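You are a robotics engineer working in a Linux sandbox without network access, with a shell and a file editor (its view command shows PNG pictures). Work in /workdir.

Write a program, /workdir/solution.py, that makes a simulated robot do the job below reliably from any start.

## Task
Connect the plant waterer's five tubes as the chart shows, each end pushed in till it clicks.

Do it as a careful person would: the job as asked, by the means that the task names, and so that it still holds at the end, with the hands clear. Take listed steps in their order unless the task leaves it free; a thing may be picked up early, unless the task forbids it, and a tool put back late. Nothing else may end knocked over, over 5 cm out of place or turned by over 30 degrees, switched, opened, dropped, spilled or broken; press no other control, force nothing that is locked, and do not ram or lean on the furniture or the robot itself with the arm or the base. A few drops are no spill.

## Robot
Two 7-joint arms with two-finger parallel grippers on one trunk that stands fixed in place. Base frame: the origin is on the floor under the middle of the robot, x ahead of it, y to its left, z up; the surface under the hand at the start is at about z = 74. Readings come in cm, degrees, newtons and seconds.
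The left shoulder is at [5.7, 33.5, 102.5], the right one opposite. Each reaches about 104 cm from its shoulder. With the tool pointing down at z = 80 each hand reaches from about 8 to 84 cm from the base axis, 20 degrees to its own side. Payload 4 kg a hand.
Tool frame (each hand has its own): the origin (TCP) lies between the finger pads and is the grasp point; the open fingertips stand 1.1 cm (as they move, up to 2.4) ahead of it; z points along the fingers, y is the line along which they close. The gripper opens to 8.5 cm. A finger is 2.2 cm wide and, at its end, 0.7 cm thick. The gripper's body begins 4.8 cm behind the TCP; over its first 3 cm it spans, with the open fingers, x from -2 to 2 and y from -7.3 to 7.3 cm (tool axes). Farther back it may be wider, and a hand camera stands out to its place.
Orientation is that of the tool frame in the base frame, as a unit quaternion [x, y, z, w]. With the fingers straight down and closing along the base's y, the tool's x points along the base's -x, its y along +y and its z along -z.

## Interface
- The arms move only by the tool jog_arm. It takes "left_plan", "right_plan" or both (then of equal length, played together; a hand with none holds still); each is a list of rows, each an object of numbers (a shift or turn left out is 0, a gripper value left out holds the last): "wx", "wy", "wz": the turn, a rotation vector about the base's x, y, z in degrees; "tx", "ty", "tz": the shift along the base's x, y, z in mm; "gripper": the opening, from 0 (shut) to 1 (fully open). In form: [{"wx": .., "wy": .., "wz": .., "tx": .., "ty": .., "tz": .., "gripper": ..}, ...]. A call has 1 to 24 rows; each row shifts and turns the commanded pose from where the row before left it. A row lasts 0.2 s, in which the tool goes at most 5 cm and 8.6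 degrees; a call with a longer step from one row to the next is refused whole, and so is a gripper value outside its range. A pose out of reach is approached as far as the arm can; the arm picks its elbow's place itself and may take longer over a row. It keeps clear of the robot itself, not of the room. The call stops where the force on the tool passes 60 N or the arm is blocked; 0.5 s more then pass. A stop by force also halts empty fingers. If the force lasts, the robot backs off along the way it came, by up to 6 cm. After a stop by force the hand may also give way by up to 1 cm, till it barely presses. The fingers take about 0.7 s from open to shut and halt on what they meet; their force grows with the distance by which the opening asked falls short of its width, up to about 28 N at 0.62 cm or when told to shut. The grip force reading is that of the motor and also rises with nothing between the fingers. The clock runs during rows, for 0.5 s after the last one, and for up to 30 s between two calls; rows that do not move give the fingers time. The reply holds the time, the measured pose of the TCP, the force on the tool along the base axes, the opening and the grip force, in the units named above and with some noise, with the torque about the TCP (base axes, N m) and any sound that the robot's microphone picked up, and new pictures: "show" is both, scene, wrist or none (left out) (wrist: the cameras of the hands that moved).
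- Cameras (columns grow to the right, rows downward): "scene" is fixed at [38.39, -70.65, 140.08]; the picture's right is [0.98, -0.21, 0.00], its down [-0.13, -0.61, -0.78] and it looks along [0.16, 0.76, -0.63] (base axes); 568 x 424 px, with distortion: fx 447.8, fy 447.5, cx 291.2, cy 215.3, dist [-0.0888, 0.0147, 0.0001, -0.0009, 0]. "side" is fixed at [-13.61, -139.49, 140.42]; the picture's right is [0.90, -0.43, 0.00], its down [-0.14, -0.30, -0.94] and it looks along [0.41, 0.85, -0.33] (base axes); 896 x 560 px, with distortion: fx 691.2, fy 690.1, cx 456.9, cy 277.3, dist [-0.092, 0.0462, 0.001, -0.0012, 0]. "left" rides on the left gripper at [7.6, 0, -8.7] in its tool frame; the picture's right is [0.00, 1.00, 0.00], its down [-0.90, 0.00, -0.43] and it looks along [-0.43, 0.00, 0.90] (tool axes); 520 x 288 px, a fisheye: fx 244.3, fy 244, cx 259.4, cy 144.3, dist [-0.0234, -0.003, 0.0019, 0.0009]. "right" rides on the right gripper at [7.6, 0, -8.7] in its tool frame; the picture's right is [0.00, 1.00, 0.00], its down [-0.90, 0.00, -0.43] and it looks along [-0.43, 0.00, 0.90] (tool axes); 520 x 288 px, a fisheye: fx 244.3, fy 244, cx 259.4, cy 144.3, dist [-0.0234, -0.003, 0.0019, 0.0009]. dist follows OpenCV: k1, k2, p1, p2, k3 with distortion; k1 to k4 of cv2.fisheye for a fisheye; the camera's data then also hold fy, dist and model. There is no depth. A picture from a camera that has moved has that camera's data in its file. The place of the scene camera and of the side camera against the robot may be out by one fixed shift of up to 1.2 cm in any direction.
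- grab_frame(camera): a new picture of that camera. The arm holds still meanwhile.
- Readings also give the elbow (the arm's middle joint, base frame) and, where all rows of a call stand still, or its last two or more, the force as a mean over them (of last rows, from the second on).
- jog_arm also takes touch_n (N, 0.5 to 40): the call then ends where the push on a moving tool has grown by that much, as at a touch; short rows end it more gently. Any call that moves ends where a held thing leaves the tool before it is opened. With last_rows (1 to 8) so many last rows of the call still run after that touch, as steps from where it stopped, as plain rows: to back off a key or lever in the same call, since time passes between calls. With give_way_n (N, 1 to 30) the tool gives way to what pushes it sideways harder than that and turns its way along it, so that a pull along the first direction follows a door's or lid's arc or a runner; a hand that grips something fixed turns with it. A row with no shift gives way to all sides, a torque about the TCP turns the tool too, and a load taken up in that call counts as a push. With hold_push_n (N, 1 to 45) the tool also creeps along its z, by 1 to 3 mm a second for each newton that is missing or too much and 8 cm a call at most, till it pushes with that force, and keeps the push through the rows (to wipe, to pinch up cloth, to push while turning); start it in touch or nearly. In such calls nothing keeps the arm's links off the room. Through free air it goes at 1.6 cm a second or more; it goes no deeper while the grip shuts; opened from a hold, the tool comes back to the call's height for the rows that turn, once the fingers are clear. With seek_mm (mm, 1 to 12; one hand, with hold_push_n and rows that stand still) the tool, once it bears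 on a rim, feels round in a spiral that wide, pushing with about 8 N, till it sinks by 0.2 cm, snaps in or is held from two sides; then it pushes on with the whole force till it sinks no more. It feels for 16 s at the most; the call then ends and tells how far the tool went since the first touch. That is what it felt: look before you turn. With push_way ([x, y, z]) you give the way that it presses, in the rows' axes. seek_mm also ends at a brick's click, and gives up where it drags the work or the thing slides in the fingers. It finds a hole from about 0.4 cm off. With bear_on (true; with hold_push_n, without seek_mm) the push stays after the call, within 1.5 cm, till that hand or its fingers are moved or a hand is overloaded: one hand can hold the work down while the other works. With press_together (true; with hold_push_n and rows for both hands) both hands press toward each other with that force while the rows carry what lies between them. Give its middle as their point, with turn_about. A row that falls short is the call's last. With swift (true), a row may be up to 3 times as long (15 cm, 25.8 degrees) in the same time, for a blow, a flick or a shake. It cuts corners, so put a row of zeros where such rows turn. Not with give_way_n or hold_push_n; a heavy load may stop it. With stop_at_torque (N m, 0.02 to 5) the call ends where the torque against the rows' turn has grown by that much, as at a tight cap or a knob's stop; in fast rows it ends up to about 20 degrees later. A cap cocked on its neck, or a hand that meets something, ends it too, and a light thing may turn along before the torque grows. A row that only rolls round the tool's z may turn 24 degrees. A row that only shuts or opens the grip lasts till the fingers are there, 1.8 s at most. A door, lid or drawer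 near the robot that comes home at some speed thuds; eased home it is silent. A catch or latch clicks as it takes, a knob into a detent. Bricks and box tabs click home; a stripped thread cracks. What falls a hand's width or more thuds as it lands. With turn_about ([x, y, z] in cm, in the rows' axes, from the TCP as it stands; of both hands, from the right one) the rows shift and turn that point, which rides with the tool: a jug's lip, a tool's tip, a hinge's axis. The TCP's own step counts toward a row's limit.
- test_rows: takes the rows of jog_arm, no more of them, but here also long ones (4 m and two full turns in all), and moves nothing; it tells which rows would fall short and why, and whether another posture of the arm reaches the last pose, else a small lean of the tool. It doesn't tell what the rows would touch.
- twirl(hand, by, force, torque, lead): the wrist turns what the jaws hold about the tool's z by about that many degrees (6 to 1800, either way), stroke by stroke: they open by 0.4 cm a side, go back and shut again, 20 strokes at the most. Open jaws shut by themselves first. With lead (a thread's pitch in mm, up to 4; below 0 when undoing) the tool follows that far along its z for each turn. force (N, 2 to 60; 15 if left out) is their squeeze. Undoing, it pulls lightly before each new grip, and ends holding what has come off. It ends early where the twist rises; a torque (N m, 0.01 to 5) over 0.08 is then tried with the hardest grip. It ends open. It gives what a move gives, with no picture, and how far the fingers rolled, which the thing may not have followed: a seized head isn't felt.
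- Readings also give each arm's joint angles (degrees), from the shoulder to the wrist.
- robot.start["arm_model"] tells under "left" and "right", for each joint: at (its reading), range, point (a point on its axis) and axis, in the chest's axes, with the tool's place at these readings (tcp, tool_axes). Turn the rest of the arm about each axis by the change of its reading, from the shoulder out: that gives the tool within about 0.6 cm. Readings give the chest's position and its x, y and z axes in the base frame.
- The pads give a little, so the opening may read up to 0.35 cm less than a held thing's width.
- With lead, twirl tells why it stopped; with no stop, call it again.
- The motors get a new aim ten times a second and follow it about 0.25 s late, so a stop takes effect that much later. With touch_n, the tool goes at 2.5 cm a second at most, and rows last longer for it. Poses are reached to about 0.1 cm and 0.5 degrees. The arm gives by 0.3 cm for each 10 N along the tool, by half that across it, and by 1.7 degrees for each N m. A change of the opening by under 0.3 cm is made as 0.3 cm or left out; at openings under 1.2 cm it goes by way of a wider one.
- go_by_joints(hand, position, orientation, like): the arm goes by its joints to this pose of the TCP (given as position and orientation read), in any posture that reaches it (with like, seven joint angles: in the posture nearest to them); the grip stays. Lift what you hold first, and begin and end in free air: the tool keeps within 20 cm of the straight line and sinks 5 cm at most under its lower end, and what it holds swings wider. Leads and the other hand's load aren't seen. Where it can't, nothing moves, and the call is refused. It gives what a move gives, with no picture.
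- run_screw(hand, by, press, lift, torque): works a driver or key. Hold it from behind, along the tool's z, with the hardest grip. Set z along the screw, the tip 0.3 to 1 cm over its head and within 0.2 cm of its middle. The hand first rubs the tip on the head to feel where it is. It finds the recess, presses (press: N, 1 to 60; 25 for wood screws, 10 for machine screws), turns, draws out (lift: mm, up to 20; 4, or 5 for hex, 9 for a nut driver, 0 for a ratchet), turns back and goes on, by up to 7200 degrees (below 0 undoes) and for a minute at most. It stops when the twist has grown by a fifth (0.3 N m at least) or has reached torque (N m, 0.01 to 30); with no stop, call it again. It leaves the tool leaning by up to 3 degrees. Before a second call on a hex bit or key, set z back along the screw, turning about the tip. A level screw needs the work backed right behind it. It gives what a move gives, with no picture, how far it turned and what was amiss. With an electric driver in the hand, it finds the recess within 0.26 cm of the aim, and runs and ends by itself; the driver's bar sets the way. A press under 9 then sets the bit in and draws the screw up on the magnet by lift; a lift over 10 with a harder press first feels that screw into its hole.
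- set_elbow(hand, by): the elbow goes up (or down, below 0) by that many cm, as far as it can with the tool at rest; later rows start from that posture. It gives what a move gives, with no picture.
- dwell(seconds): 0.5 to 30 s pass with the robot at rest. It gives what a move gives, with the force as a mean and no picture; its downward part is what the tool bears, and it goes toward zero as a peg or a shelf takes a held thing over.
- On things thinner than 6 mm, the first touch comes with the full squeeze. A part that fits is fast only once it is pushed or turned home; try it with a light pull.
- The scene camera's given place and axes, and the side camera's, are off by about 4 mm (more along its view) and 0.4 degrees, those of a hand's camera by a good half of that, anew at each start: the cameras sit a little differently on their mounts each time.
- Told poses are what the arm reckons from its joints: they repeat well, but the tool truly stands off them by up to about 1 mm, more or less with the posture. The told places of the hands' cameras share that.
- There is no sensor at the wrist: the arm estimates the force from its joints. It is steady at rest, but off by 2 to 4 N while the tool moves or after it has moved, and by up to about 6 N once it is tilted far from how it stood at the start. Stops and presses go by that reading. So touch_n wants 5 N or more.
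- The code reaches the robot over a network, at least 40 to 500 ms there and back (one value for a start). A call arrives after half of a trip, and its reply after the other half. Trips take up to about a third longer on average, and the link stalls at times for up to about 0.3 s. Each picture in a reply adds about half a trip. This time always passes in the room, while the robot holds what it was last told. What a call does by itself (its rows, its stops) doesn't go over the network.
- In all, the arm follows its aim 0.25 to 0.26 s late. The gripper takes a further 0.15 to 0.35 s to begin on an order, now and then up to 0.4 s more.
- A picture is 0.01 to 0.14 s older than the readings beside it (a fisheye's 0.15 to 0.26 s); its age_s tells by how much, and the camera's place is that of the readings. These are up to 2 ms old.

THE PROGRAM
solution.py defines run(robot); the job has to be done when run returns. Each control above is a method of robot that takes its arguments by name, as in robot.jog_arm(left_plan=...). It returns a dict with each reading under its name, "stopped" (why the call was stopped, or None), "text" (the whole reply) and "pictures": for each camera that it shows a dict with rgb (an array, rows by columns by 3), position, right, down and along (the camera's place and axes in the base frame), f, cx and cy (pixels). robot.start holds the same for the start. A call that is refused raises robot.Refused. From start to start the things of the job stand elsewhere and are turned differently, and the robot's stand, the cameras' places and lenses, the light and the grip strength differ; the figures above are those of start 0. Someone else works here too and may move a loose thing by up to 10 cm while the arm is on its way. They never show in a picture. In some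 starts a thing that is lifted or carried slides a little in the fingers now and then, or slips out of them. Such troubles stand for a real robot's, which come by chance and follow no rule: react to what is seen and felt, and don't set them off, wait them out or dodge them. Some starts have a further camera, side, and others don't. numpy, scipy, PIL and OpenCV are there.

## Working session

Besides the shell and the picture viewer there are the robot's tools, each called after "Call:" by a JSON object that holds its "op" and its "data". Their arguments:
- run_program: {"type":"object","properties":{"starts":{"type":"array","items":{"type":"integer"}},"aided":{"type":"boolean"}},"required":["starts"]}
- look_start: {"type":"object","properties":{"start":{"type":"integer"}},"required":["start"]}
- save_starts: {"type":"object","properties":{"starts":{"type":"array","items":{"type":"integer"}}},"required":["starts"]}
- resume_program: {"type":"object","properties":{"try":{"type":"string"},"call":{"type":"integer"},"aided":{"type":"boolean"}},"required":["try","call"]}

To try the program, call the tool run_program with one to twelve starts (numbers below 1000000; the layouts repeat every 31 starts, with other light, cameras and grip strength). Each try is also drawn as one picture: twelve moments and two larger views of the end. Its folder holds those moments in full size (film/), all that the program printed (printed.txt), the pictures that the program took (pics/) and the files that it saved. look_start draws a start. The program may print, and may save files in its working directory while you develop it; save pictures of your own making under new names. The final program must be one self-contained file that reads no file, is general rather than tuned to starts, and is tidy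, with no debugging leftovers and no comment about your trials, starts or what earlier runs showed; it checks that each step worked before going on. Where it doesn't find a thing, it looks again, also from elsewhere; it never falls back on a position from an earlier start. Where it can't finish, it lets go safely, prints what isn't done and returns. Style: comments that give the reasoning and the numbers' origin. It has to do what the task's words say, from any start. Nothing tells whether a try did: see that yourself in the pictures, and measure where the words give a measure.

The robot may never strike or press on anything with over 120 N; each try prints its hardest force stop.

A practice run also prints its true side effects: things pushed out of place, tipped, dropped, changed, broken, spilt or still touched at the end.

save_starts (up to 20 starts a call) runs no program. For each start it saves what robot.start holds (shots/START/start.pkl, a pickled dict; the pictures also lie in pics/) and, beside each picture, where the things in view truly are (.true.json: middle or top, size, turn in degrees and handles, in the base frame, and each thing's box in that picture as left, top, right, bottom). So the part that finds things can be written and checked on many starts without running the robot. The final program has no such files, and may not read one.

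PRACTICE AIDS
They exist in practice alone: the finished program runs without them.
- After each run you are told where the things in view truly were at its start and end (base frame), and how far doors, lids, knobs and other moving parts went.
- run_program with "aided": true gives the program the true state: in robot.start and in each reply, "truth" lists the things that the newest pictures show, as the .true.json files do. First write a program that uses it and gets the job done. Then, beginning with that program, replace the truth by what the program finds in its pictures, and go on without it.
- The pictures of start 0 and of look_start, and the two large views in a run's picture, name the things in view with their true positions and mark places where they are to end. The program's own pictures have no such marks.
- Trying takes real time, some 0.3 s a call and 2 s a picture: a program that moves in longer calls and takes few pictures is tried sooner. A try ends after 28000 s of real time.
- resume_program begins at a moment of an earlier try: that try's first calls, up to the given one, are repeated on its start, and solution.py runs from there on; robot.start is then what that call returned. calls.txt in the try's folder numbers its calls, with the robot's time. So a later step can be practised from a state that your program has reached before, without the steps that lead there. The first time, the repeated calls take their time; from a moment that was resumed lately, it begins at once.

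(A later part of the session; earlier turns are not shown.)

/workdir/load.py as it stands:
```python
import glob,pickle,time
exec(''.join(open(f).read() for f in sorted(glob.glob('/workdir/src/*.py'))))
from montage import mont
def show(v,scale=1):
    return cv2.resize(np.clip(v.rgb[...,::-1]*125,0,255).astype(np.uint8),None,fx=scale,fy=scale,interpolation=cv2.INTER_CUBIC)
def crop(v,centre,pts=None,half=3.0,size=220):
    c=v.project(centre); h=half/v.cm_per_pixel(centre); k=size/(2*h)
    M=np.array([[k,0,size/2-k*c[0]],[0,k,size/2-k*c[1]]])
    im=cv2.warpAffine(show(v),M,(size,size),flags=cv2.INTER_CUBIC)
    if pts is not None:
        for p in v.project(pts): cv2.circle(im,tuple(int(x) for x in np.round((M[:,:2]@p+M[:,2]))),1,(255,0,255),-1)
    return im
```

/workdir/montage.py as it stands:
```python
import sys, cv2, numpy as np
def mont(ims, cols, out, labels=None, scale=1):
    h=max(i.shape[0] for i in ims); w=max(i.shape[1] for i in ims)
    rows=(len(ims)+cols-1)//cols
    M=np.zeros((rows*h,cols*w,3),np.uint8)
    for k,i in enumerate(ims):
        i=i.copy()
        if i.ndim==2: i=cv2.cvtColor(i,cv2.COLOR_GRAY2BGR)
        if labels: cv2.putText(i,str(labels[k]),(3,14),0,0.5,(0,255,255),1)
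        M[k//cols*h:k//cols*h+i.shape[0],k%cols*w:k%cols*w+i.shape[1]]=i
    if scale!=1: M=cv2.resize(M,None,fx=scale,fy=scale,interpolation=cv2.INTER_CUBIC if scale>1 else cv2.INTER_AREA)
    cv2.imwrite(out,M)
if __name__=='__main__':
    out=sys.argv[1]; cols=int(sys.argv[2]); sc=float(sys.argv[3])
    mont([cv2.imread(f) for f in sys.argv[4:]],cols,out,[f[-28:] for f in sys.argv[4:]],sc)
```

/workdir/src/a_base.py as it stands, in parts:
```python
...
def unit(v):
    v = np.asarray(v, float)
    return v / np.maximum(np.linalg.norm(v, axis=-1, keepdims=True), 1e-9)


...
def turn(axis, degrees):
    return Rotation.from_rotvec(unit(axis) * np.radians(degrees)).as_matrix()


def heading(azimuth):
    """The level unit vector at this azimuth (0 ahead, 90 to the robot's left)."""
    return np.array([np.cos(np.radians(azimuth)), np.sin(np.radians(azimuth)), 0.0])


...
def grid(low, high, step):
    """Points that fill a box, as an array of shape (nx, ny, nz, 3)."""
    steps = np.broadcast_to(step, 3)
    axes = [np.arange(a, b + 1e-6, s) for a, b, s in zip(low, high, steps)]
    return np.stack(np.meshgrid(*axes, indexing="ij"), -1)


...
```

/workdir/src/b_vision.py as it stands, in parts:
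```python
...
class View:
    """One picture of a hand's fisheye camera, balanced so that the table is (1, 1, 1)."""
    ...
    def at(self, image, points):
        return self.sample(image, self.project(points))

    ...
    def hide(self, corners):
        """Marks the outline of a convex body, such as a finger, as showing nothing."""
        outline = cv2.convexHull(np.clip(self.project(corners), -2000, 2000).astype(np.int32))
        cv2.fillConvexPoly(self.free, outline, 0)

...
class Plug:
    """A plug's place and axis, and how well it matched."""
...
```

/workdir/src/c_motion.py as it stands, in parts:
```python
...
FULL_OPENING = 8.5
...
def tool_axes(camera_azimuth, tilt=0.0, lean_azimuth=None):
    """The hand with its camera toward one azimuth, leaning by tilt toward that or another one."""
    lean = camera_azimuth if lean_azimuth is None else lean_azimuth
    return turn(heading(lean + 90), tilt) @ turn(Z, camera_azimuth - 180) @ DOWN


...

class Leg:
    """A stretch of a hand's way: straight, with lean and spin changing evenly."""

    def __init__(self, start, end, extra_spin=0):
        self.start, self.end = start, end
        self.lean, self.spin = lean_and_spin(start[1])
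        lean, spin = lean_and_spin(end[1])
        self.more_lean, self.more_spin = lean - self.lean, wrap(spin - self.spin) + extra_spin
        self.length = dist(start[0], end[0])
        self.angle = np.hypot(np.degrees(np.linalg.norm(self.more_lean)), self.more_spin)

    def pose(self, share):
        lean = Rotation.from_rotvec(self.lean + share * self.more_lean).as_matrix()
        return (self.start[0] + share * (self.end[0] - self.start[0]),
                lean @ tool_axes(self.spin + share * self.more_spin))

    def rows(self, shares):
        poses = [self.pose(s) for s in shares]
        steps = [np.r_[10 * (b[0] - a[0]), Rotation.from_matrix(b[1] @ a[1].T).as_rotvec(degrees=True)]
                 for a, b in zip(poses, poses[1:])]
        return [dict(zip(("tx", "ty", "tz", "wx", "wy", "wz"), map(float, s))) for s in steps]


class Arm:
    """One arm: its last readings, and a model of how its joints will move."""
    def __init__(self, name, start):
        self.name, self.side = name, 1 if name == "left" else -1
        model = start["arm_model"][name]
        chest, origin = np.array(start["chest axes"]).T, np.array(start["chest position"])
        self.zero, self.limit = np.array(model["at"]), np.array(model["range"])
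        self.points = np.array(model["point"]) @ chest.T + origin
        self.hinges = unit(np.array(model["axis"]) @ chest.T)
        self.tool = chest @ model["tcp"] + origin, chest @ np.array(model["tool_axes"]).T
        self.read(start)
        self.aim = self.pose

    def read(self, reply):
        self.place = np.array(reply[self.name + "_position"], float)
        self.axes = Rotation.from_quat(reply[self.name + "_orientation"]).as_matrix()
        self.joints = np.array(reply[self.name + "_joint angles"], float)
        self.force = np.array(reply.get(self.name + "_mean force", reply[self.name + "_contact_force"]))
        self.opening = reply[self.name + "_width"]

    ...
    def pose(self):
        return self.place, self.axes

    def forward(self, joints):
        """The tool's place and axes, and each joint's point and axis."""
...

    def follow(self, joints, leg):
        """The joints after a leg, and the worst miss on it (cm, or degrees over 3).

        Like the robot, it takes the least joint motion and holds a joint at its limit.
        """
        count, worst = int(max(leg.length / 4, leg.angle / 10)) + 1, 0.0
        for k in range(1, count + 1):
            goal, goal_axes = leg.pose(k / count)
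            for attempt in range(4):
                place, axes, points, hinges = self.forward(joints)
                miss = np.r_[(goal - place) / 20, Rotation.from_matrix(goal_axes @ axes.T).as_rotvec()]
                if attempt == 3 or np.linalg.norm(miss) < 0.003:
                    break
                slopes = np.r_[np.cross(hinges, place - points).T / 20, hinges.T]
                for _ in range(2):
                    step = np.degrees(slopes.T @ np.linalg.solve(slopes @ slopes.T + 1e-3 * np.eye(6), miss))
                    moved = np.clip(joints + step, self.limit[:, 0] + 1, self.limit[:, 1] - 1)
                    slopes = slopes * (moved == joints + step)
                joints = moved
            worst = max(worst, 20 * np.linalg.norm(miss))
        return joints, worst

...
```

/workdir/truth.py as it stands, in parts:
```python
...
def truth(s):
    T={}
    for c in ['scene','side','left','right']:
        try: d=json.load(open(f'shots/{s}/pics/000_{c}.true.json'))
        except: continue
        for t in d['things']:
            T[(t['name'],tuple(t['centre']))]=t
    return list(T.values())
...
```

View /workdir/tmp/p.png

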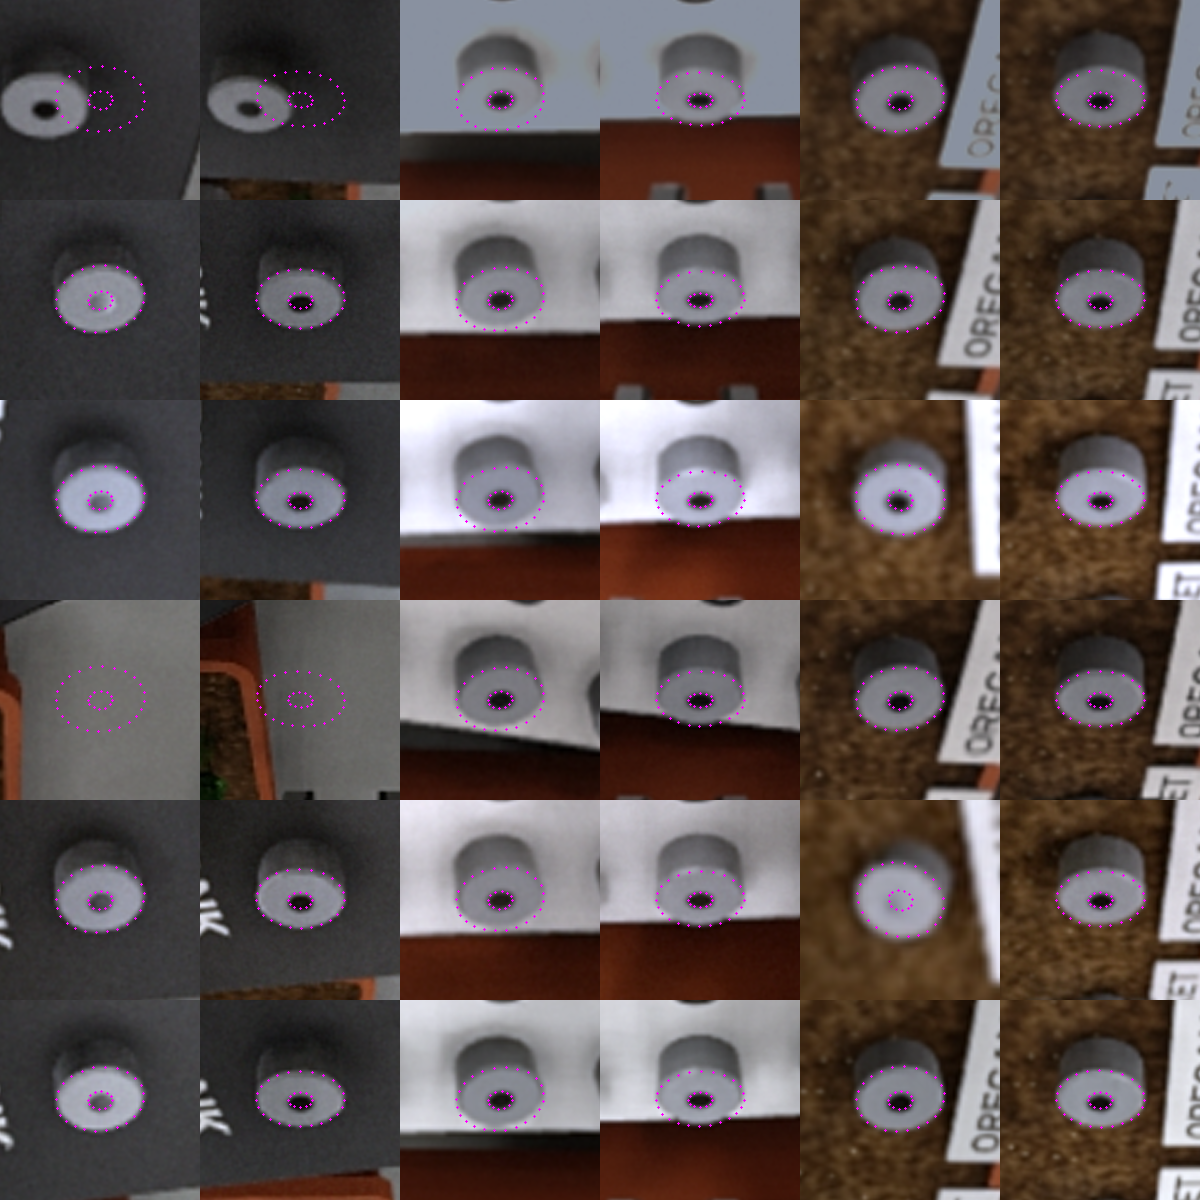

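```bash
cd /workdir && cat > t3.py <<'E'
from load import *
np.set_printoptions(precision=2,suppress=True,linewidth=150)
st=pickle.load(open('shots/0/start.pkl','rb'))
for n in('right',):
    a=Arm(n,st); print(a.limit.T); print(a.points); print(a.hinges); print(a.tool, a.zero)
    print(a.forward(np.zeros(7)))
for s in range(0,34,3):
    st=pickle.load(open(f'shots/{s}/start.pkl','rb')); print(s,st['chest position'],st['left_position'],st['right_position'],st['left_orientation'],list(st['pictures']))
L=pickle.load(open('tmp/layouts.pkl','rb')); print(type(L), list(L)[:3] if isinstance(L,dict) else L[0])
E
python3 t3.py; cat truth.py
```

```text
[[-175. -126. -175.    2. -175. -117. -175.]
 [ 175.  126.  175.  145.  175.  117.  175.]]
[[  6.01 -33.    89.64]
 [  5.88 -33.52 102.48]
 [ 15.81 -36.56 120.79]
 [ 25.58 -38.48 139.34]
 [ 42.06 -26.01 136.53]
 [ 50.58 -19.91 134.98]
 [ 50.57 -19.91 118.24]]
[[ 0.    0.    1.  ]
 [ 0.23  0.97  0.  ]
 [-0.48  0.11 -0.87]
 [-0.49  0.79  0.37]
 [-0.81 -0.57  0.15]
 [-0.58  0.81 -0.  ]
 [ 0.    0.    1.  ]]
(array([ 50.57, -19.91, 104.03]), array([[-1.,  0.,  0.],
       [ 0.,  1., -0.],
       [ 0., -0., -1.]])) [-13.49  29.51 -49.5   78.89  22.27  81.61 144.52]
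(array([  6.01, -32.87, 206.95]), array([[-1., -0., -0.],
       [ 0., -1.,  0.],
       [-0.,  0.,  1.]]), array([[  6.01, -33.  ,  89.64],
       [  6.  , -33.54, 102.48],
       [  6.01, -34.18, 123.52],
       [  6.01, -33.54, 144.56],
       [  6.01, -32.9 , 165.41],
       [  6.01, -32.88, 176.  ],
       [  6.01, -32.87, 192.74]]), array([[ 0.,  0.,  1.],
       [ 0.,  1.,  0.],
       [ 0., -0., -1.],
       [-0.,  1.,  0.],
       [ 0., -0., -1.],
       [ 0.,  1., -0.],
       [ 0., -0., -1.]]))
0 [0.01, -0.0, 102.48] [51.81, 33.68, 100.41] [50.57, -19.91, 104.04] [0.0, 1.0, 0.0, 0.0] ['scene', 'right', 'left', 'side']
3 [0.01, 0.0, 102.48] [42.72, 17.09, 106.88] [49.64, -22.12, 100.33] [-0.003, 1.0, 0.0, 0.001] ['scene', 'right', 'left', 'side']
6 [0.01, 0.0, 102.48] [43.88, 13.88, 107.79] [48.94, -23.61, 101.6] [-0.001, 1.0, 0.0, 0.0] ['scene', 'right', 'left', 'side']
9 [-0.02, -0.01, 102.49] [47.76, 25.73, 102.25] [45.38, -7.4, 103.59] [0.001, 1.0, 0.0, 0.0] ['scene', 'right', 'left', 'side']
12 [-0.0, 0.0, 102.49] [47.53, 26.3, 102.64] [45.23, -8.68, 107.48] [0.0, 1.0, 0.0, 0.0] ['scene', 'right', 'left', 'side']
15 [-0.0, -0.01, 102.48] [41.45, 19.88, 108.71] [43.17, -15.83, 109.93] [0.0, 1.0, -0.001, 0.002] ['scene', 'right', 'left', 'side']
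18 [0.02, -0.01, 102.47] [52.94, 33.53, 100.61] [45.12, -8.92, 108.7] [0.0, 1.0, 0.0, 0.0] ['scene', 'right', 'left', 'side']
21 [-0.0, 0.02, 102.47] [45.03, 9.39, 108.86] [53.87, -39.72, 102.37] [-0.001, 1.0, 0.0, 0.0] ['scene', 'right', 'left', 'side']
24 [-0.01, 0.03, 102.47] [51.23, 47.66, 100.78] [37.56, -1.28, 103.22] [0.0, 1.0, 0.0, -0.001] ['scene', 'right', 'left', 'side']
27 [0.01, 0.0, 102.49] [50.92, 35.22, 104.61] [52.19, -15.17, 102.94] [0.0, 1.0, 0.0, 0.0] ['scene', 'right', 'left', 'side']
30 [-0.01, 0.01, 102.48] [45.14, 8.87, 110.18] [46.06, -28.87, 104.0] [-0.001, 1.0, 0.0, 0.0] ['scene', 'right', 'left', 'side']
33 [-0.01, -0.0, 102.45] [52.2, 15.24, 102.27] [49.31, -22.93, 103.73] [-0.001, 1.0, 0.0, 0.0] ['scene', 'right', 'left', 'side']
<class 'dict'> [0, 1, 2]
import json,glob,pickle
def truth(s):
    T={}
    for c in ['scene','side','left','right']:
        try: d=json.load(open(f'shots/{s}/pics/000_{c}.true.json'))
        except: continue
        for t in d['things']:
            T[(t['name'],tuple(t['centre']))]=t
    return list(T.values())
if __name__=='__main__':
    for s in range(34):
        T=truth(s)
        d=pickle.load(open(f'shots/{s}/start.pkl','rb'))
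        print(s, d['left_position'], d['right_position'], list(d['pictures']), sorted(set(t['name'] for t in T if 'tube' not in t['name'])))
        for col in ['black','red','yellow','blue','green']:
            print('   ',col,[(t['centre'],t['yaw'],t['tilt']) for t in T if t['name']==col+' tube connector'])
```

```bash
cd /workdir && ls runs/006_start3 runs/006_start3/film runs/005_start2/film; cat runs/006_start3/calls.txt | head -30
```

```text
runs/005_start2/film:
00_0s.png
01_5s.png
02_5s.png
03_10s.png
04_10s.png
05_17s.png
06_17s.png
07_18s.png
08_18s.png
09_25s.png
10_25s.png
11_27s.png

runs/006_start3:
calls.txt
film
film.png
log.pkl
pics
printed.txt
solution.py

runs/006_start3/film:
00_0s.png
01_9s.png
02_20s.png
03_26s.png
04_32s.png
05_38s.png
06_50s.png
07_56s.png
08_61s.png
09_68s.png
10_79s.png
11_84s.png
1 1.6 s jog_arm
2 1.6 s grab_frame
3 1.7 s grab_frame
4 3.5 s jog_arm
5 3.6 s grab_frame
6 3.7 s grab_frame
7 9.1 s jog_arm
8 11.8 s jog_arm
9 13.3 s jog_arm
10 13.4 s grab_frame
11 13.5 s grab_frame
12 14.6 s jog_arm
13 14.7 s grab_frame
14 14.8 s grab_frame
15 20.2 s jog_arm
16 23.0 s jog_arm
17 24.9 s jog_arm
18 25.0 s grab_frame
19 25.9 s jog_arm
20 26.0 s grab_frame
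21 29.6 s jog_arm
22 29.6 s grab_frame
23 31.6 s jog_arm
24 31.7 s grab_frame
25 32.9 s jog_arm
26 34.0 s jog_arm
27 35.0 s jog_arm
28 36.3 s jog_arm
29 37.8 s jog_arm
30 39.4 s jog_arm
```

```bash
cd /workdir && python3 montage.py tmp/a.png 2 1 runs/006_start3/film/01_9s.png runs/006_start3/film/03_26s.png runs/005_start2/film/06_17s.png runs/005_start2/film/10_25s.png; python3 -c "
import cv2;print(cv2.imread('/workdir/tmp/a.png').shape)"
```

```text
(800, 1280, 3)
```

View /workdir/tmp/a.png

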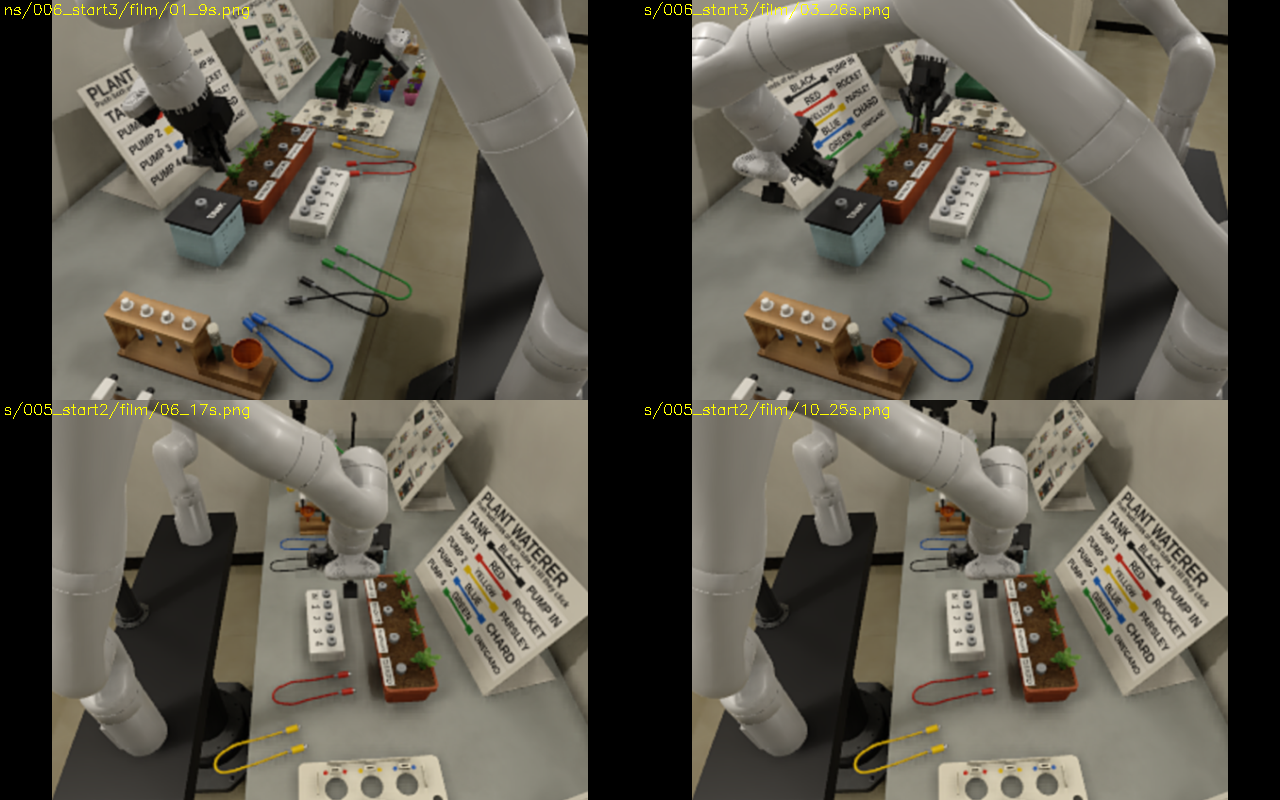

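```bash
cd /workdir && for s in 3 25 13; do grep -E "^(survey|side|ports|home)" runs/006_start$s/printed.txt | sed 's/F \[.*\] w/w/' ; done; python3 - <<'E'
import pickle
L=pickle.load(open('/workdir/tmp/layouts.pkl','rb')); print(L[0])
E
```

```text
survey left [ 39.97  15.99 108.99] w 8.53 q [  0.  19. -33.  79.   5.  93. 147.]
survey right [ 40.   -15.98 108.97] w 8.53 q [-15.  26. -61.  79.  16.  95. 135.]
side left [42.55 22.51 97.97] w 8.53 q [ -8.  24. -31.  94.   8.  75. 155.]
side right [ 42.55 -25.56  98.  ] w 8.53 q [-28.  31. -58.  94.  22.  79. 145.]
ports left [67.43 16.66 93.88] w 1.45 q [ 10.  50.  21.  59. -46.  81. -74.]
ports right [48.8  -4.   88.21] w 1.41 q [ 22.  34. -35. 111.  71.  43.  75.]
ports left [70.   16.78 90.66] w 1.45 q [  9.  55.  20.  54. -47.  80. -74.]
ports right [48.85 -1.55 85.24] w 1.41 q [ 27.  38. -32. 110.  76.  43.  68.]
ports right [ 65.03 -13.3   90.4 ] w 1.41 q [ -2.  48. -11.  68. -24.  63. -85.]
ports right [ 62.51 -13.35  87.44] w 1.41 q [ -2.  47. -12.  77. -26.  56. -81.]
home left [ 49.48  22.51 103.13] w 2.65 q [  52.   27.   60.   86.  -24.   80. -171.]
home right [ 44.39 -21.39 104.98] w 2.6 q [  64.   21.   68.   92.  -20.   80. -175.]
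survey left [ 39.99  15.95 108.97] w 8.51 q [-19.  34. -77.  79.  25.  99. 125.]
survey right [ 40.04 -16.02 109.04] w 8.51 q [ 21.  16.  -3.  80.  -3.  93. 156.]
side left [39.46 26.44 98.04] w 8.51 q [-39.  38. -79. 100.  31.  82. 133.]
side right [ 39.42 -21.6   98.  ] w 8.51 q [ 14.  17.  -2. 100.  -2.  72. 164.]
ports left [57.34 28.75 93.77] w 1.39 q [-20.  38. -12.  83. -25.  67. -69.]
ports right [45.75 -0.18 88.2 ] w 1.39 q [ 60.  30.  10. 111.  44.  28.  90.]
ports left [59.83 28.64 90.79] w 1.39 q [-18.  43. -11.  79. -24.  67. -69.]
ports right [45.81  2.49 85.21] w 1.39 q [ 63.  35.  11. 108.  45.  26.  86.]
ports right [60.24 -6.72 90.27] w 1.39 q [ 31.  46.  36.  80. -59.  72. -68.]
ports right [57.67 -6.7  87.51] w 1.39 q [ 32.  45.  35.  88. -61.  66. -63.]
home left [ 46.39  26.37 103.09] w 2.61 q [  43.   18.   46.   93.  -13.   75. -175.]
home right [ 41.45 -17.62 105.03] w 2.61 q [  81.   28.   88.   95.  -29.   84. -170.]
survey left [ 39.96  16.05 108.9 ] w 8.52 q [  70.   28.   77.   82.  -27.  101. -175.]
survey right [ 40.01 -15.99 108.99] w 8.52 q [  7.  18. -23.  80.   2.  93. 150.]
side left [29.04 27.23 98.06] w 8.52 q [  86.   29.  105.  120.  -25.   80. -149.]
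side right [ 28.95 -20.7   98.02] w 8.52 q [  2.   6. -24. 115.  -2.  69. 156.]
ports left [50.36 22.71 93.87] w 1.39 q [ 25.  34.  48. 100. -54.  78. -47.]
ports right [35.37  0.9  88.27] w 1.45 q [ 50.  28. -23. 118.  63.  45.  60.]
ports left [52.94 22.7  90.78] w 1.39 q [ 22.  39.  46.  98. -57.  77. -45.]
ports right [35.25  3.24 85.15] w 1.45 q [ 54.  34. -21. 115.  67.  44.  54.]
ports right [44.79 -9.   94.85] w 1.45 q [  -8.   98. -144.  105.   86.  117.  175.]
ports right [46.91 -7.68 87.38] w 1.45 q [ -29.   60.  -77.  107.   49.   43. -152.]
home left [ 35.95  27.21 102.99] w 2.6 q [  87.   29.  109.  110.  -27.   81. -150.]
home right [ 31.03 -16.76 105.02] w 2.64 q [ 113.   26.  112.  108.  -24.   83. -175.]
{'pump': (array([49.8, -1.8, 79. ]), -3.0), 'trough': (array([63.6, -7. , 81.2]), -3.0), 'tank': (array([65.7, 17.8, 84.6]), -12.0)}
```

```bash
cd /workdir && cat > t4.py <<'E'
from load import *
np.set_printoptions(precision=0,suppress=True,linewidth=170)
st=pickle.load(open('shots/0/start.pkl','rb'))
A={n:Arm(n,st) for n in('left','right')}
def posture(a,pose,out=8.0):
    best=None
    def miss(q):
        p,ax,pts,_=a.forward(q)
        o=unit(np.cross(Z,pts[5]-pts[1]))*a.side
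        return np.r_[p-pose[0],20*Rotation.from_matrix(ax@pose[1].T).as_rotvec(),0.05*((pts[3]-pts[1])@o-out)]
    for q7 in(-120,0,120):
        r=least_squares(miss,[0,35,-30,85,10,70,q7],bounds=(a.limit[:,0]+4,a.limit[:,1]-4),max_nfev=40)
        if best is None or r.cost<best.cost-1e-4: best=r
    return best.x,best.cost
def caps(a,q):
    p,ax,pts,_=a.forward(q); out=[]
    def seg(u,v,r,n=6):
        for t in np.linspace(0,1,n): out.append(np.r_[u+t*(v-u),r])
    seg(pts[1],pts[3],5,9); seg(pts[3],pts[5],4.8,8); seg(pts[5],p-14*ax[:,2],4.5)
    for y in(-3,3): seg(p+ax@[0,y,-5],p+ax@[0,y,-11],3,3); out.append(np.r_[p+ax@[-4.5,y,-12.5],2.2])
    seg(p+ax@[0,0,1],p+ax@[0,0,-3],2,3); out.append(np.r_[p+ax@[8.4,0,-9.7],2.7])
    return np.array(out)
def gap(q):
    a,b=caps(A['left'],q['left']),caps(A['right'],q['right'])
    return (np.linalg.norm(a[:,None,:3]-b[None,:,:3],axis=-1)-a[:,None,3]-b[None,:,3]).min()
def sim(P,Hn,picker,aF,ports,verbose=True):
    H=A[Hn]; F=A['left' if Hn=='right' else 'right']; K=A[picker]; Rv=F if K is H else H
    az={H.name:180,F.name:aF}
    S=P+[-2,K.side*17,100]
    q={};pose={}
    def put(a,ps): q[a.name],c=posture(a,ps); pose[a.name]=ps
    def go(a,ps):
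        best=None
        for ex in(0,360,-360):
            leg=Leg(pose[a.name],ps,ex)
            if abs(leg.more_spin)>360: continue
            j,m=a.follow(q[a.name],leg); c=m+max(abs(j[6])-165,0)
            if best is None or c<best[0]-0.2: best=(c,j,leg)
        q[a.name]=best[1]; pose[a.name]=ps; return best
    def rep(tag,*r): print(f'  {tag:8s}',q['left'],q['right'],'gap',round(gap(q),1),[(round(x[0],1),round(x[2].more_spin)) for x in r])
    put(K,(P+[0,K.side*20,76.7],tool_axes(180))); put(Rv,(P+[-5,Rv.side*15,112],tool_axes(az[Rv.name],20))); rep('pick')
    t=aF if K is H else 180+K.side*25
    r=go(K,(S-9*heading(t)+[0,0,21],tool_axes(t,10,t+180 if K is H else 90*K.side))),go(Rv,(S,tool_axes(az[Rv.name],20))); rep('phase1',*r)
    u=az[Rv.name]+180
    r=go(Rv,(S+[0,0,12],tool_axes(az[Rv.name],0))),go(K,(S+11*heading(u),tool_axes(az[K.name],20))); rep('phase2',*r)
    r=go(H,(P+ports[0],tool_axes(180,30))),go(F,(P+ports[1],tool_axes(np.sign(aF)*80,30))); rep('insert',*r)
for P in([36,-10,0],[53,-10,0],[36,9,0],[53,9,0]):
    P=np.array(P,float)
    for col,args in dict(red=('right','right',55,([0,3.85,82.5],[11,1,84.7])),green=('left','left',-55,([0,-7.7,82.5],[11,-7,84.7])),black=('right','left',55,([0,7.7,82.5],[15,21,88]))).items():
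        print(P,col); sim(P,*args)
E
python3 t4.py
```

```text
[ 36. -10.   0.] red
  pick     [-16.  15. -62.  87.  -7.  82. -99.] [-13.  35. -24. 133.  44.  20. 130.] gap 28.1 []
  phase1   [  41.   52.  -45.   48.   18.   78. -126.] [-64. -16. -29.  88. -18. 106.  86.] gap 5.8 [(np.float64(0.0), -125), (np.float64(0.0), 0)]
  phase2   [  61.   48.  -18.   21.   15.  102. -123.] [-142.  -59.  -25.  136.  -39.  111.  -60.] gap -2.7 [(np.float64(3.6), 0), (np.float64(0.1), -235)]
  insert   [   9.   50.  -40.   90.    3.   34. -116.] [ -88. -114.  -42.  131.  -95.  115. -157.] gap 5.6 [(np.float64(0.2), 0), (np.float64(0.5), 25)]
[ 36. -10.   0.] green
  pick     [ 21.  39. -23. 119.  32.  28. 112.] [-77.  12. -89.  95.  -6.  93. -67.] gap 28.1 []
  phase1   [  8.  -9. -21.  84.  -7.  95.  25.] [   9.   35.  -56.   87.   11.   64. -117.] gap 5.8 [(np.float64(0.0), 125), (np.float64(0.0), 0)]
  phase2   [ 31. -10. -20. 128.  16.  51. 119.] [  31.   31.  -49.   60.   23.   97. -127.] gap 4.2 [(np.float64(0.0), 0), (np.float64(0.1), -125)]
  insert   [ 61.  49. -23.  88.  61.  55.  64.] [-31.  48. -51. 106.   8.  40. -95.] gap 5.2 [(np.float64(0.0), 0), (np.float64(0.0), -25)]
[ 36. -10.   0.] black
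  pick     [ 21.  39. -23. 119.  32.  28. 112.] [ 60. -23.  17. 113.  21.  75. 134.] gap 26.1 []
  phase1   [ -0.  16. -38.  61.   2. 100. 119.] [ 70.  21.   4.  93.  19.  59. 105.] gap 4.0 [(np.float64(0.0), 25), (np.float64(0.0), 0)]
  phase2   [ 21.  27.   0.  84. -20.  75. -70.] [ 56.  24.   2.  62.  -1.  94. 126.] gap 4.2 [(np.float64(0.0), 0), (np.float64(0.0), 210)]
  insert   [  8.  37.   1.  96. -38.  55. -63.] [ 87.  34.  31. 127.  49.  13.  70.] gap 14.8 [(np.float64(0.0), 0), (np.float64(0.0), 25)]
[ 53. -10.   0.] red
  pick     [  3.  34. -41.  57.   2.  95. -93.] [-11.  46. -23. 101.  26.  39. 154.] gap 28.1 []
  phase1   [  50.   67.   76.   11.  -93.  102. -101.] [-14.   9.  -7.  67.  -8.  99.  61.] gap 7.3 [(np.float64(0.0), -125), (np.float64(2.1), 0)]
  phase2   [  59.   58.   84.   11.  -79.  104. -103.] [-76.  11. -78. 117.  16.  42. 170.] gap 5.1 [(np.float64(6.8), 0), (np.float64(5.2), 125)]
  insert   [  46.   75.   77.   51. -100.   96.  -78.] [ 23.  40. -25. 111.  82.  34.  68.] gap 1.5 [(np.float64(0.0), 0), (np.float64(5.0), 25)]
[ 53. -10.   0.] green
  pick     [ 12.  50. -23.  89.  25.  46. 134.] [-24.  28. -41.  66.  -0.  99. -70.] gap 28.1 []
  phase1   [18. 12. -4. 63. -5. 96. 32.] [ 17.  48. -37.  54.   7.  82. -99.] gap 5.8 [(np.float64(0.0), 125), (np.float64(0.0), 0)]
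  phase2   [ 15.   8. -18. 111.  18.  46. 136.] [  37.   49.  -27.   18.   22.  114. -101.] gap 4.2 [(np.float64(0.0), 0), (np.float64(0.0), -125)]
  insert   [54. 54. -8. 71. 45. 47. 93.] [-16.  59. -37.  67.   1.  63. -86.] gap 5.2 [(np.float64(0.0), 0), (np.float64(0.0), -25)]
[ 53. -10.   0.] black
  pick     [ 12.  50. -23.  89.  25.  46. 134.] [-54.  12. -81.  93.  22.  67. 149.] gap 26.1 []
  phase1   [ 15.  38.  -6.  23.  -7. 111. 131.] [ 23.  42. -52.  73.  52.  75. 103.] gap 3.2 [(np.float64(1.7), 25), (np.float64(0.0), 0)]
  phase2   [ 17.  52.   5.  38. -23.  98. -70.] [ 35.  52. -52.  18.  44. 116. 130.] gap 2.9 [(np.float64(0.0), 0), (np.float64(1.2), 210)]
  insert   [  8.  57.   4.  52. -35.  76. -75.] [ 21.  45. -35. 106.  82.  44.  69.] gap 14.8 [(np.float64(0.0), 0), (np.float64(0.0), 25)]
[36.  9.  0.] red
  pick     [-76.  12. -89.  95.  -7.  92. -69.] [ 19.  39. -23. 120.  33.  27. 112.] gap 28.1 []
  phase1   [  11.   36.  -56.   85.   12.   64. -118.] [  4. -10. -22.  85.  -8.  95.  27.] gap 5.8 [(np.float64(0.0), -125), (np.float64(0.0), 0)]
  phase2   [  32.   32.  -48.   58.   24.   98. -127.] [ 29. -12. -20. 129.  14.  50. 122.] gap 4.2 [(np.float64(0.0), 0), (np.float64(0.1), 125)]
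  insert   [ -22.   49.  -51.  104.   10.   37. -104.] [ 57.  45. -24.  98.  65.  52.  59.] gap 5.6 [(np.float64(0.0), 0), (np.float64(0.0), 25)]
[36.  9.  0.] green
  pick     [-11.  35. -24. 133.  44.  20. 128.] [-19.  15. -64.  88.  -7.  83. -98.] gap 28.1 []
  phase1   [-61. -16. -29.  88. -18. 105.  84.] [  40.   51.  -46.   50.   18.   77. -126.] gap 5.8 [(np.float64(0.0), 125), (np.float64(0.0), 0)]
  phase2   [-139.  -60.  -24.  136.  -39.  111.  -62.] [  62.   54.  -37.   10.   34.  113. -123.] gap -1.6 [(np.float64(2.2), 0), (np.float64(0.1), 235)]
  insert   [ -85. -115.  -42.  123.  -97.  114. -168.] [  -6.   53.  -53.   97.   19.   35. -123.] gap 5.2 [(np.float64(2.7), 0), (np.float64(0.0), -25)]
[36.  9.  0.] black
  pick     [-11.  35. -24. 133.  44.  20. 128.] [-17.  12. -92.  96.  32.  80. 102.] gap 26.1 []
  phase1   [-43.  13. -54.  68.   1. 103. 145.] [ 57.  53. -51.  48.  59.  92.  89.] gap 4.0 [(np.float64(0.0), 25), (np.float64(0.0), 0)]
  phase2   [-12.  23. -14.  90. -11.  79. -53.] [ 62.  57. -60.   7.  57. 115. 111.] gap 3.6 [(np.float64(2.1), 0), (np.float64(0.0), 210)]
  insert   [-21.  38. -10.  94. -24.  63. -54.] [ 46.  57. -50.  89.  79.  72.  56.] gap 11.2 [(np.float64(0.1), 0), (np.float64(0.0), 25)]
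[53.  9.  0.] red
  pick     [-23.  28. -42.  66.  -1.  99. -71.] [ 11.  50. -23.  90.  25.  45. 135.] gap 28.1 []
  phase1   [  18.   48.  -37.   52.    7.   83. -100.] [17. 12. -4. 64. -5. 96. 33.] gap 5.8 [(np.float64(0.0), -125), (np.float64(0.0), 0)]
  phase2   [  40.   50.  -19.   16.   16.  114. -100.] [ 14.   7. -17. 112.  17.  45. 139.] gap 4.2 [(np.float64(0.2), 0), (np.float64(0.0), 125)]
  insert   [ -6.  58. -30.  66.  -6.  60. -88.] [52. 50. -6. 81. 47. 41. 90.] gap 5.6 [(np.float64(0.0), 0), (np.float64(0.0), 25)]
[53.  9.  0.] green
  pick     [-10.  46. -23. 100.  26.  39. 153.] [  1.  33. -41.  58.   1.  95. -92.] gap 28.1 []
  phase1   [-13.   9.  -7.  67.  -8.  99.  60.] [ 48.  62.  28.  18. -46.  94. -98.] gap 7.2 [(np.float64(0.0), 125), (np.float64(2.1), 0)]
  phase2   [-74.  10. -77. 117.  15.  42. 169.] [  55.   51.   15.   18.  -13.   94. -105.] gap 5.0 [(np.float64(6.8), 0), (np.float64(4.0), -125)]
  insert   [ 27.  43. -28. 105.  78.  40.  70.] [ 24.  58.  15.  59. -46.  69. -77.] gap 5.2 [(np.float64(0.0), 0), (np.float64(5.0), -25)]
[53.  9.  0.] black
  pick     [-10.  46. -23. 100.  26.  39. 153.] [  7.  20. -49.  79.  32.  76. 123.] gap 26.1 []
  phase1   [ -6.  28.   7.  33. -21. 108. 154.] [ 58.  66. -36.   9.  52.  97. 121.] gap 4.3 [(np.float64(7.2), 25), (np.float64(0.0), 0)]
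  phase2   [  9.  48.  30.  48. -36. 103. -44.] [ 54.  55.  17.   9. -17.  98. 129.] gap 1.0 [(np.float64(6.7), 0), (np.float64(5.6), 210)]
  insert   [ -1.  60.  28.  50. -50.  92. -54.] [ 81.  61.  50.  75. -27.  40. 140.] gap 10.0 [(np.float64(5.4), 0), (np.float64(0.0), 25)]
```

```bash
cd /workdir && cat > t5.py <<'E'
from load import *
from truth import truth
np.set_printoptions(precision=1,suppress=True,linewidth=170)
for s in range(31):
    T=truth(s); C=[t for t in T if t['name'].endswith('connector')]
    def pts(t):
        d=heading(t['yaw']+90); return np.array(t['centre'])+np.outer(np.linspace(-1.3,1.3,7),d)
    row=[]
    for col in('black','red','yellow','blue','green'):
        E=[t for t in C if t['name'].startswith(col)]; r=[]
        for e in E:
            d=heading(e['yaw']+90); n=np.cross(Z,d); best=9
            for o in C:
                if o is e: continue
                q=pts(o)-e['centre']; 
                for u,v in zip(q@d,q@n):
                    if abs(u)<1.1+0.35: best=min(best,abs(v)-1.4)
            r.append(f"{best:.1f}"+('' if abs(e['tilt']-90)<4 else f"(t{e['tilt']},z{e['centre'][2]})"))
        if len(E)!=2 or any(not x[0].isdigit() or float(x[:3])<1.5 or 't' in x for x in r): row.append(col+str(r))
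    print(s,*row)
E
python3 t5.py
```

```text
0
1
2
3 black['9.0(t78,z74.9)', '3.8'] blue['0.1', '0.2']
4 yellow['2.5', '2.3(t97,z74.8)']
5
6
7 red['0.7(t98,z74.9)', '0.8'] yellow['1.3', '1.3']
8
9 black['3.2(t94,z74.8)', '0.6(t104,z75.7)']
10
11
12
13
14
15
16
17
18
19 red['2.7(t86,z74.8)', '2.7']
20
21
22
23
24
25 red['0.6', '0.3(t97,z74.8)'] yellow['1.3', '1.2']
26
27
28 red['1.3(t98,z74.9)', '1.4']
29
30
```

```bash
cd /workdir && python3 - <<'E'
import re
s=open('src/c_motion.py').read()
a=s.index('    def follow(self'); 
s=s[:a]+'''    def follow(self, leg):
        """The joints after a leg, and the strain on it: how far the tool misses (cm) and a
        twentieth of the degrees by which joints want to pass their stops.

        Like the robot, it takes the least joint motion and holds a joint at its stop.
        """
        count, joints, worst, excess = int(max(leg.length / 4, leg.angle / 10)) + 1, self.joints, 0.0, 0.0
        for k in range(1, count + 1):
            goal, goal_axes = leg.pose(k / count)
            for attempt in range(4):
                place, axes, points, hinges = self.forward(joints)
                miss = np.r_[(goal - place) / 20, Rotation.from_matrix(goal_axes @ axes.T).as_rotvec()]
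                if attempt == 3 or np.linalg.norm(miss) < 0.003:
                    break
                slopes = np.r_[np.cross(hinges, place - points).T / 20, hinges.T]
                for _ in range(2):
                    step = np.degrees(slopes.T @ np.linalg.solve(slopes @ slopes.T + 1e-3 * np.eye(6), miss))
                    moved = np.clip(joints + step, self.limit[:, 0] + 1, self.limit[:, 1] - 1)
                    excess += abs(joints + step - moved).sum()
                    slopes = slopes * (moved == joints + step)
                joints = moved
            worst = max(worst, 20 * np.linalg.norm(miss))
        return joints, worst + excess / 20

    def leg_to(self, pose, may_unwind=True):
        """The leg to a pose. The last joint can't pass its stop, so the hand may have to spin
        the long way round."""
        leg = Leg(self.pose, pose)
        if may_unwind:
            strain = self.follow(leg)[1]
            if strain > 0.8:
                other = Leg(self.pose, pose, -360 * np.sign(leg.more_spin))
                if self.follow(other)[1] + 0.5 < strain:
                    return other
        return leg

    def elbow_out(self, joints):
        """How far the elbow stands to the arm's own side of the upright plane through shoulder
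        and wrist."""
        points = self.forward(joints)[2]
        return self.side * (points[3] - points[1]) @ unit(np.cross(Z, points[5] - points[1]))

    def posture(self, pose):
        """Joints for a pose with the elbow up and 8 cm outward, where the arms keep apart."""
        def misses(joints):
            place, axes = self.forward(joints)[:2]
            return np.r_[place - pose[0], 20 * Rotation.from_matrix(axes @ pose[1].T).as_rotvec(),
                         0.05 * (self.elbow_out(joints) - 8)]

        bounds = self.limit[:, 0] + 4, self.limit[:, 1] - 4
        fits = [least_squares(misses, [0, 35, -30, 85, 10, 70, last], bounds=bounds, max_nfev=40)
                for last in (-120, 0, 120)]
        return min(fits, key=lambda fit: fit.cost + 1e-7 * np.sum(fit.x[:3] ** 2)).x

    def to_room(self, plug):
        return Plug(self.place + self.axes @ plug.place, self.axes @ plug.axis, plug.score)

    def to_tool(self, plug):
        return Plug((plug.place - self.place) @ self.axes, plug.axis @ self.axes, plug.score)


class Mishap(Exception):
    """A step didn't work out; the text says how."""


class Rig:
    """The robot with both arms and their cameras."""

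    def __init__(self, robot):
        self.robot = robot
        self.arms = self.left, self.right = Arm("left", robot.start), Arm("right", robot.start)
        self.grey = {}

    def other(self, arm):
        return self.right if arm is self.left else self.left

    def call(self, control, **arguments):
        reply = getattr(self.robot, control)(**arguments)
        for arm in self.arms:
            arm.read(reply)
        return reply

    def jog(self, plans, **options):
        return self.call("jog_arm", **{arm.name + "_plan": rows for arm, rows in plans.items()}, **options)

    def move(self, goals, speed=4.5, opening=None, may_unwind=True, **options):
        """Takes hands to poses together. speed is in cm a row; the first and last rows are shorter."""
        legs = {arm: arm.leg_to(pose, may_unwind) for arm, pose in goals.items()}
        # The robot takes 8.6 degrees a row at most.
        need = max(max(leg.length / speed, leg.angle / min(8.2, 3 * speed)) for leg in legs.values())
        sizes = np.r_[0.5, np.ones(max(int(np.ceil(need - 1)), 0)), 0.5]
        shares = np.r_[0, np.cumsum(sizes) / sizes.sum()]
        plans = {arm: leg.rows(shares) for arm, leg in legs.items()}
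        for arm, width in (opening or {}).items():
            plans[arm][0]["gripper"] = width / FULL_OPENING
        for k in range(0, len(sizes), 24):
            reply = self.jog({arm: rows[k:k + 24] for arm, rows in plans.items()}, **options)
            if reply["stopped"]:
                break
        return reply

    def travel(self, arm, pose, opening):
        """Takes an empty hand through free air, and mends the arm's posture if that has drifted."""
        joints, strain = arm.follow(arm.leg_to(pose))
        if strain > 0.8 or abs(arm.elbow_out(joints) - 8) > 5 or joints[1] < 0:
            try:
                self.call("go_by_joints", hand=arm.name, position=pose[0].tolist(),
                          orientation=Rotation.from_matrix(pose[1]).as_quat().tolist(),
                          like=arm.posture(pose).tolist())
            except self.robot.Refused as e:
                print('refused',e)
        self.move({arm: pose}, opening={arm: opening})

    def grip(self, arm, width):
        return self.jog({arm: [{"gripper": width / FULL_OPENING}]})

    def wait(self, seconds):
        return self.call("dwell", seconds=seconds)

    def look(self, arm):
        view = View(self.robot.grab_frame(camera=arm.name)["pictures"][arm.name], self.grey.get(arm.name))
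        for sign in (1, -1):
            view.hide(arm.place + finger_corners(arm.opening, sign) @ arm.axes.T)
        return view
'''
s=s.replace("        self.read(start)\n        self.aim = self.pose\n","        self.read(start)\n        self.held = None            # the plug between its fingers, in the tool's frame\n")
s=s.replace('''class Leg:''','''def finger_corners(opening, sign):
    """Corners of a body that holds one finger and its links, in the tool's frame."""
    tip = 2.4 - 1.3 * (opening / FULL_OPENING) ** 2
    spans = ((tip, 1.1, 0.8), (tip - 3.8, 1.4, 1.5), (tip - 5, 2.0, 3.5))      # z, half width, thickness
    return np.array([[x * half, sign * (opening / 2 + y * thick), z]
                     for z, half, thick in spans for x in (-1, 1) for y in (0, 1)])


class Leg:''')
open('src/c_motion.py','w').write(s)
E
cat > t6.py <<'E'
from load import *
log=pickle.load(open('runs/006_start9/log.pkl','rb'))
a={n:Arm(n,log[0][2]) for n in('left','right')}; ims=[]
for n,k,r in log:
    if n=='jog_arm':
        for x in a.values(): x.read(r)
    if n=='grab_frame':
        v=View(r['pictures'][k['camera']]); arm=a[k['camera']]
        for sign in(1,-1): v.hide(arm.place+finger_corners(arm.opening,sign)@arm.axes.T)
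        im=show(v); c,_=cv2.findContours(v.free.astype(np.uint8),cv2.RETR_LIST,1); cv2.drawContours(im,c,-1,(255,0,255)); ims.append(im)
mont([ims[i] for i in(0,7,11,9)],2,'tmp/a.png',scale=1.3)
E
python3 t6.py
```

```text
(no output)
```

View /workdir/tmp/a.png

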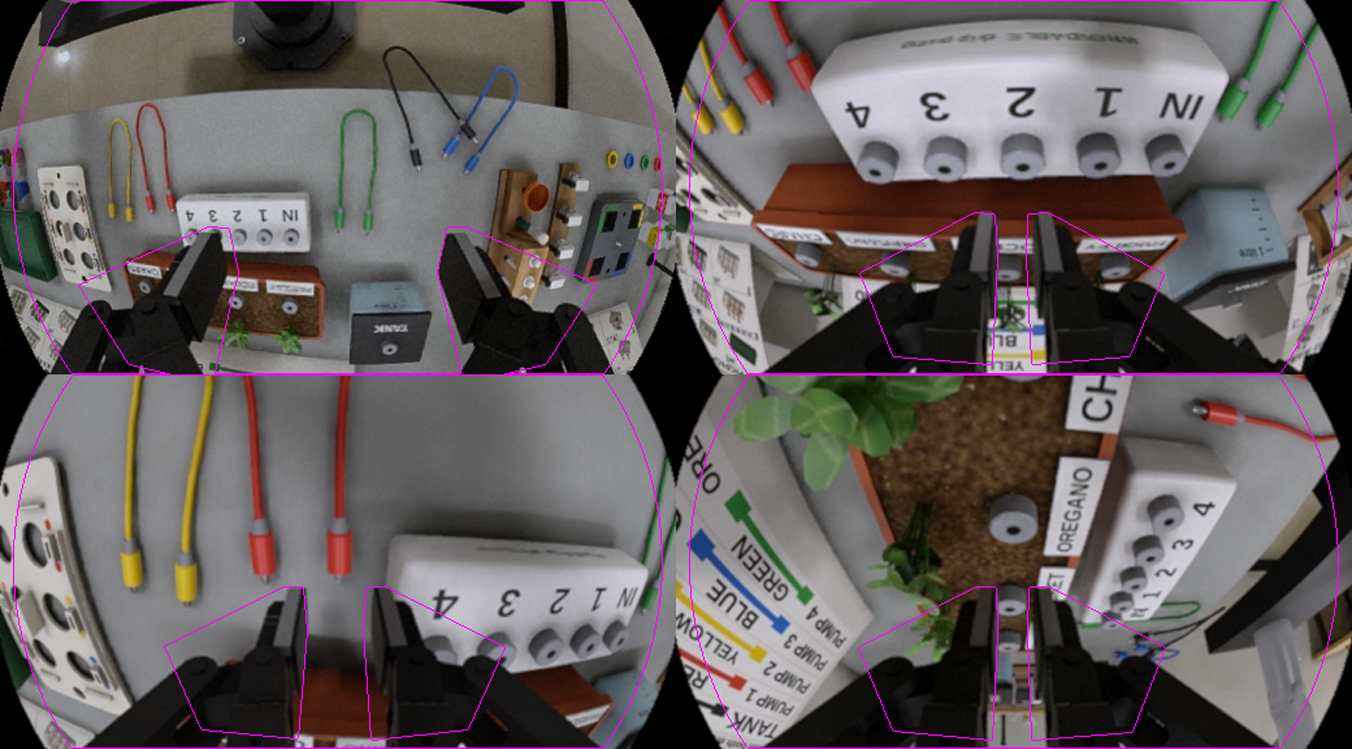

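```bash
cd /workdir && cat > t7.py <<'E'
from load import *
ims=[]
def rect(s,j,port,z,yaw,hu,hv,step=0.05):
    log=pickle.load(open(f'runs/006_start{s}/log.pkl','rb'))
    fr=[(k['camera'],r) for n,k,r in log if n=='grab_frame']
    v0=View(fr[0 if fr[j][0]=='left' else 1][1]['pictures'][fr[j][0]])
    v=View(fr[j][1]['pictures'][fr[j][0]],v0.grey)
    g=grid([-hu,-hv,0],[hu,hv,0],step)[:,:,0]@turn(Z,yaw).T+[*port,z]
    im=np.clip(v.at(v.rgb,g)[...,::-1]*125,0,255).astype(np.uint8).copy()
    for u in range(-hu,hu+1): cv2.line(im,(0,int((u+hu)/step)),(10 if u%5 else 25,int((u+hu)/step)),(0,255,255))
    for u in range(-hv,hv+1): cv2.line(im,(int((u+hv)/step),0),(int((u+hv)/step),10 if u%5 else 25),(0,255,255))
    return im
a=np.hstack([rect(9,4,(67.77,24.5),84,-1,8,8),rect(19,4,(56.45,25.1),84,9,8,8),rect(25,0,(59.91,28.1),84,12,8,8),rect(13,2,(52.91,22.8),84,-7,8,8)])
b=np.hstack([rect(25,5,(46.6,2.81),78.4,3,8,12),rect(25,1,(57.9+0.1,-2.2),80.6,1,8,20)])
mont([a,b],1,'tmp/a.png')
E
python3 t7.py
```

```text
(no output)
```

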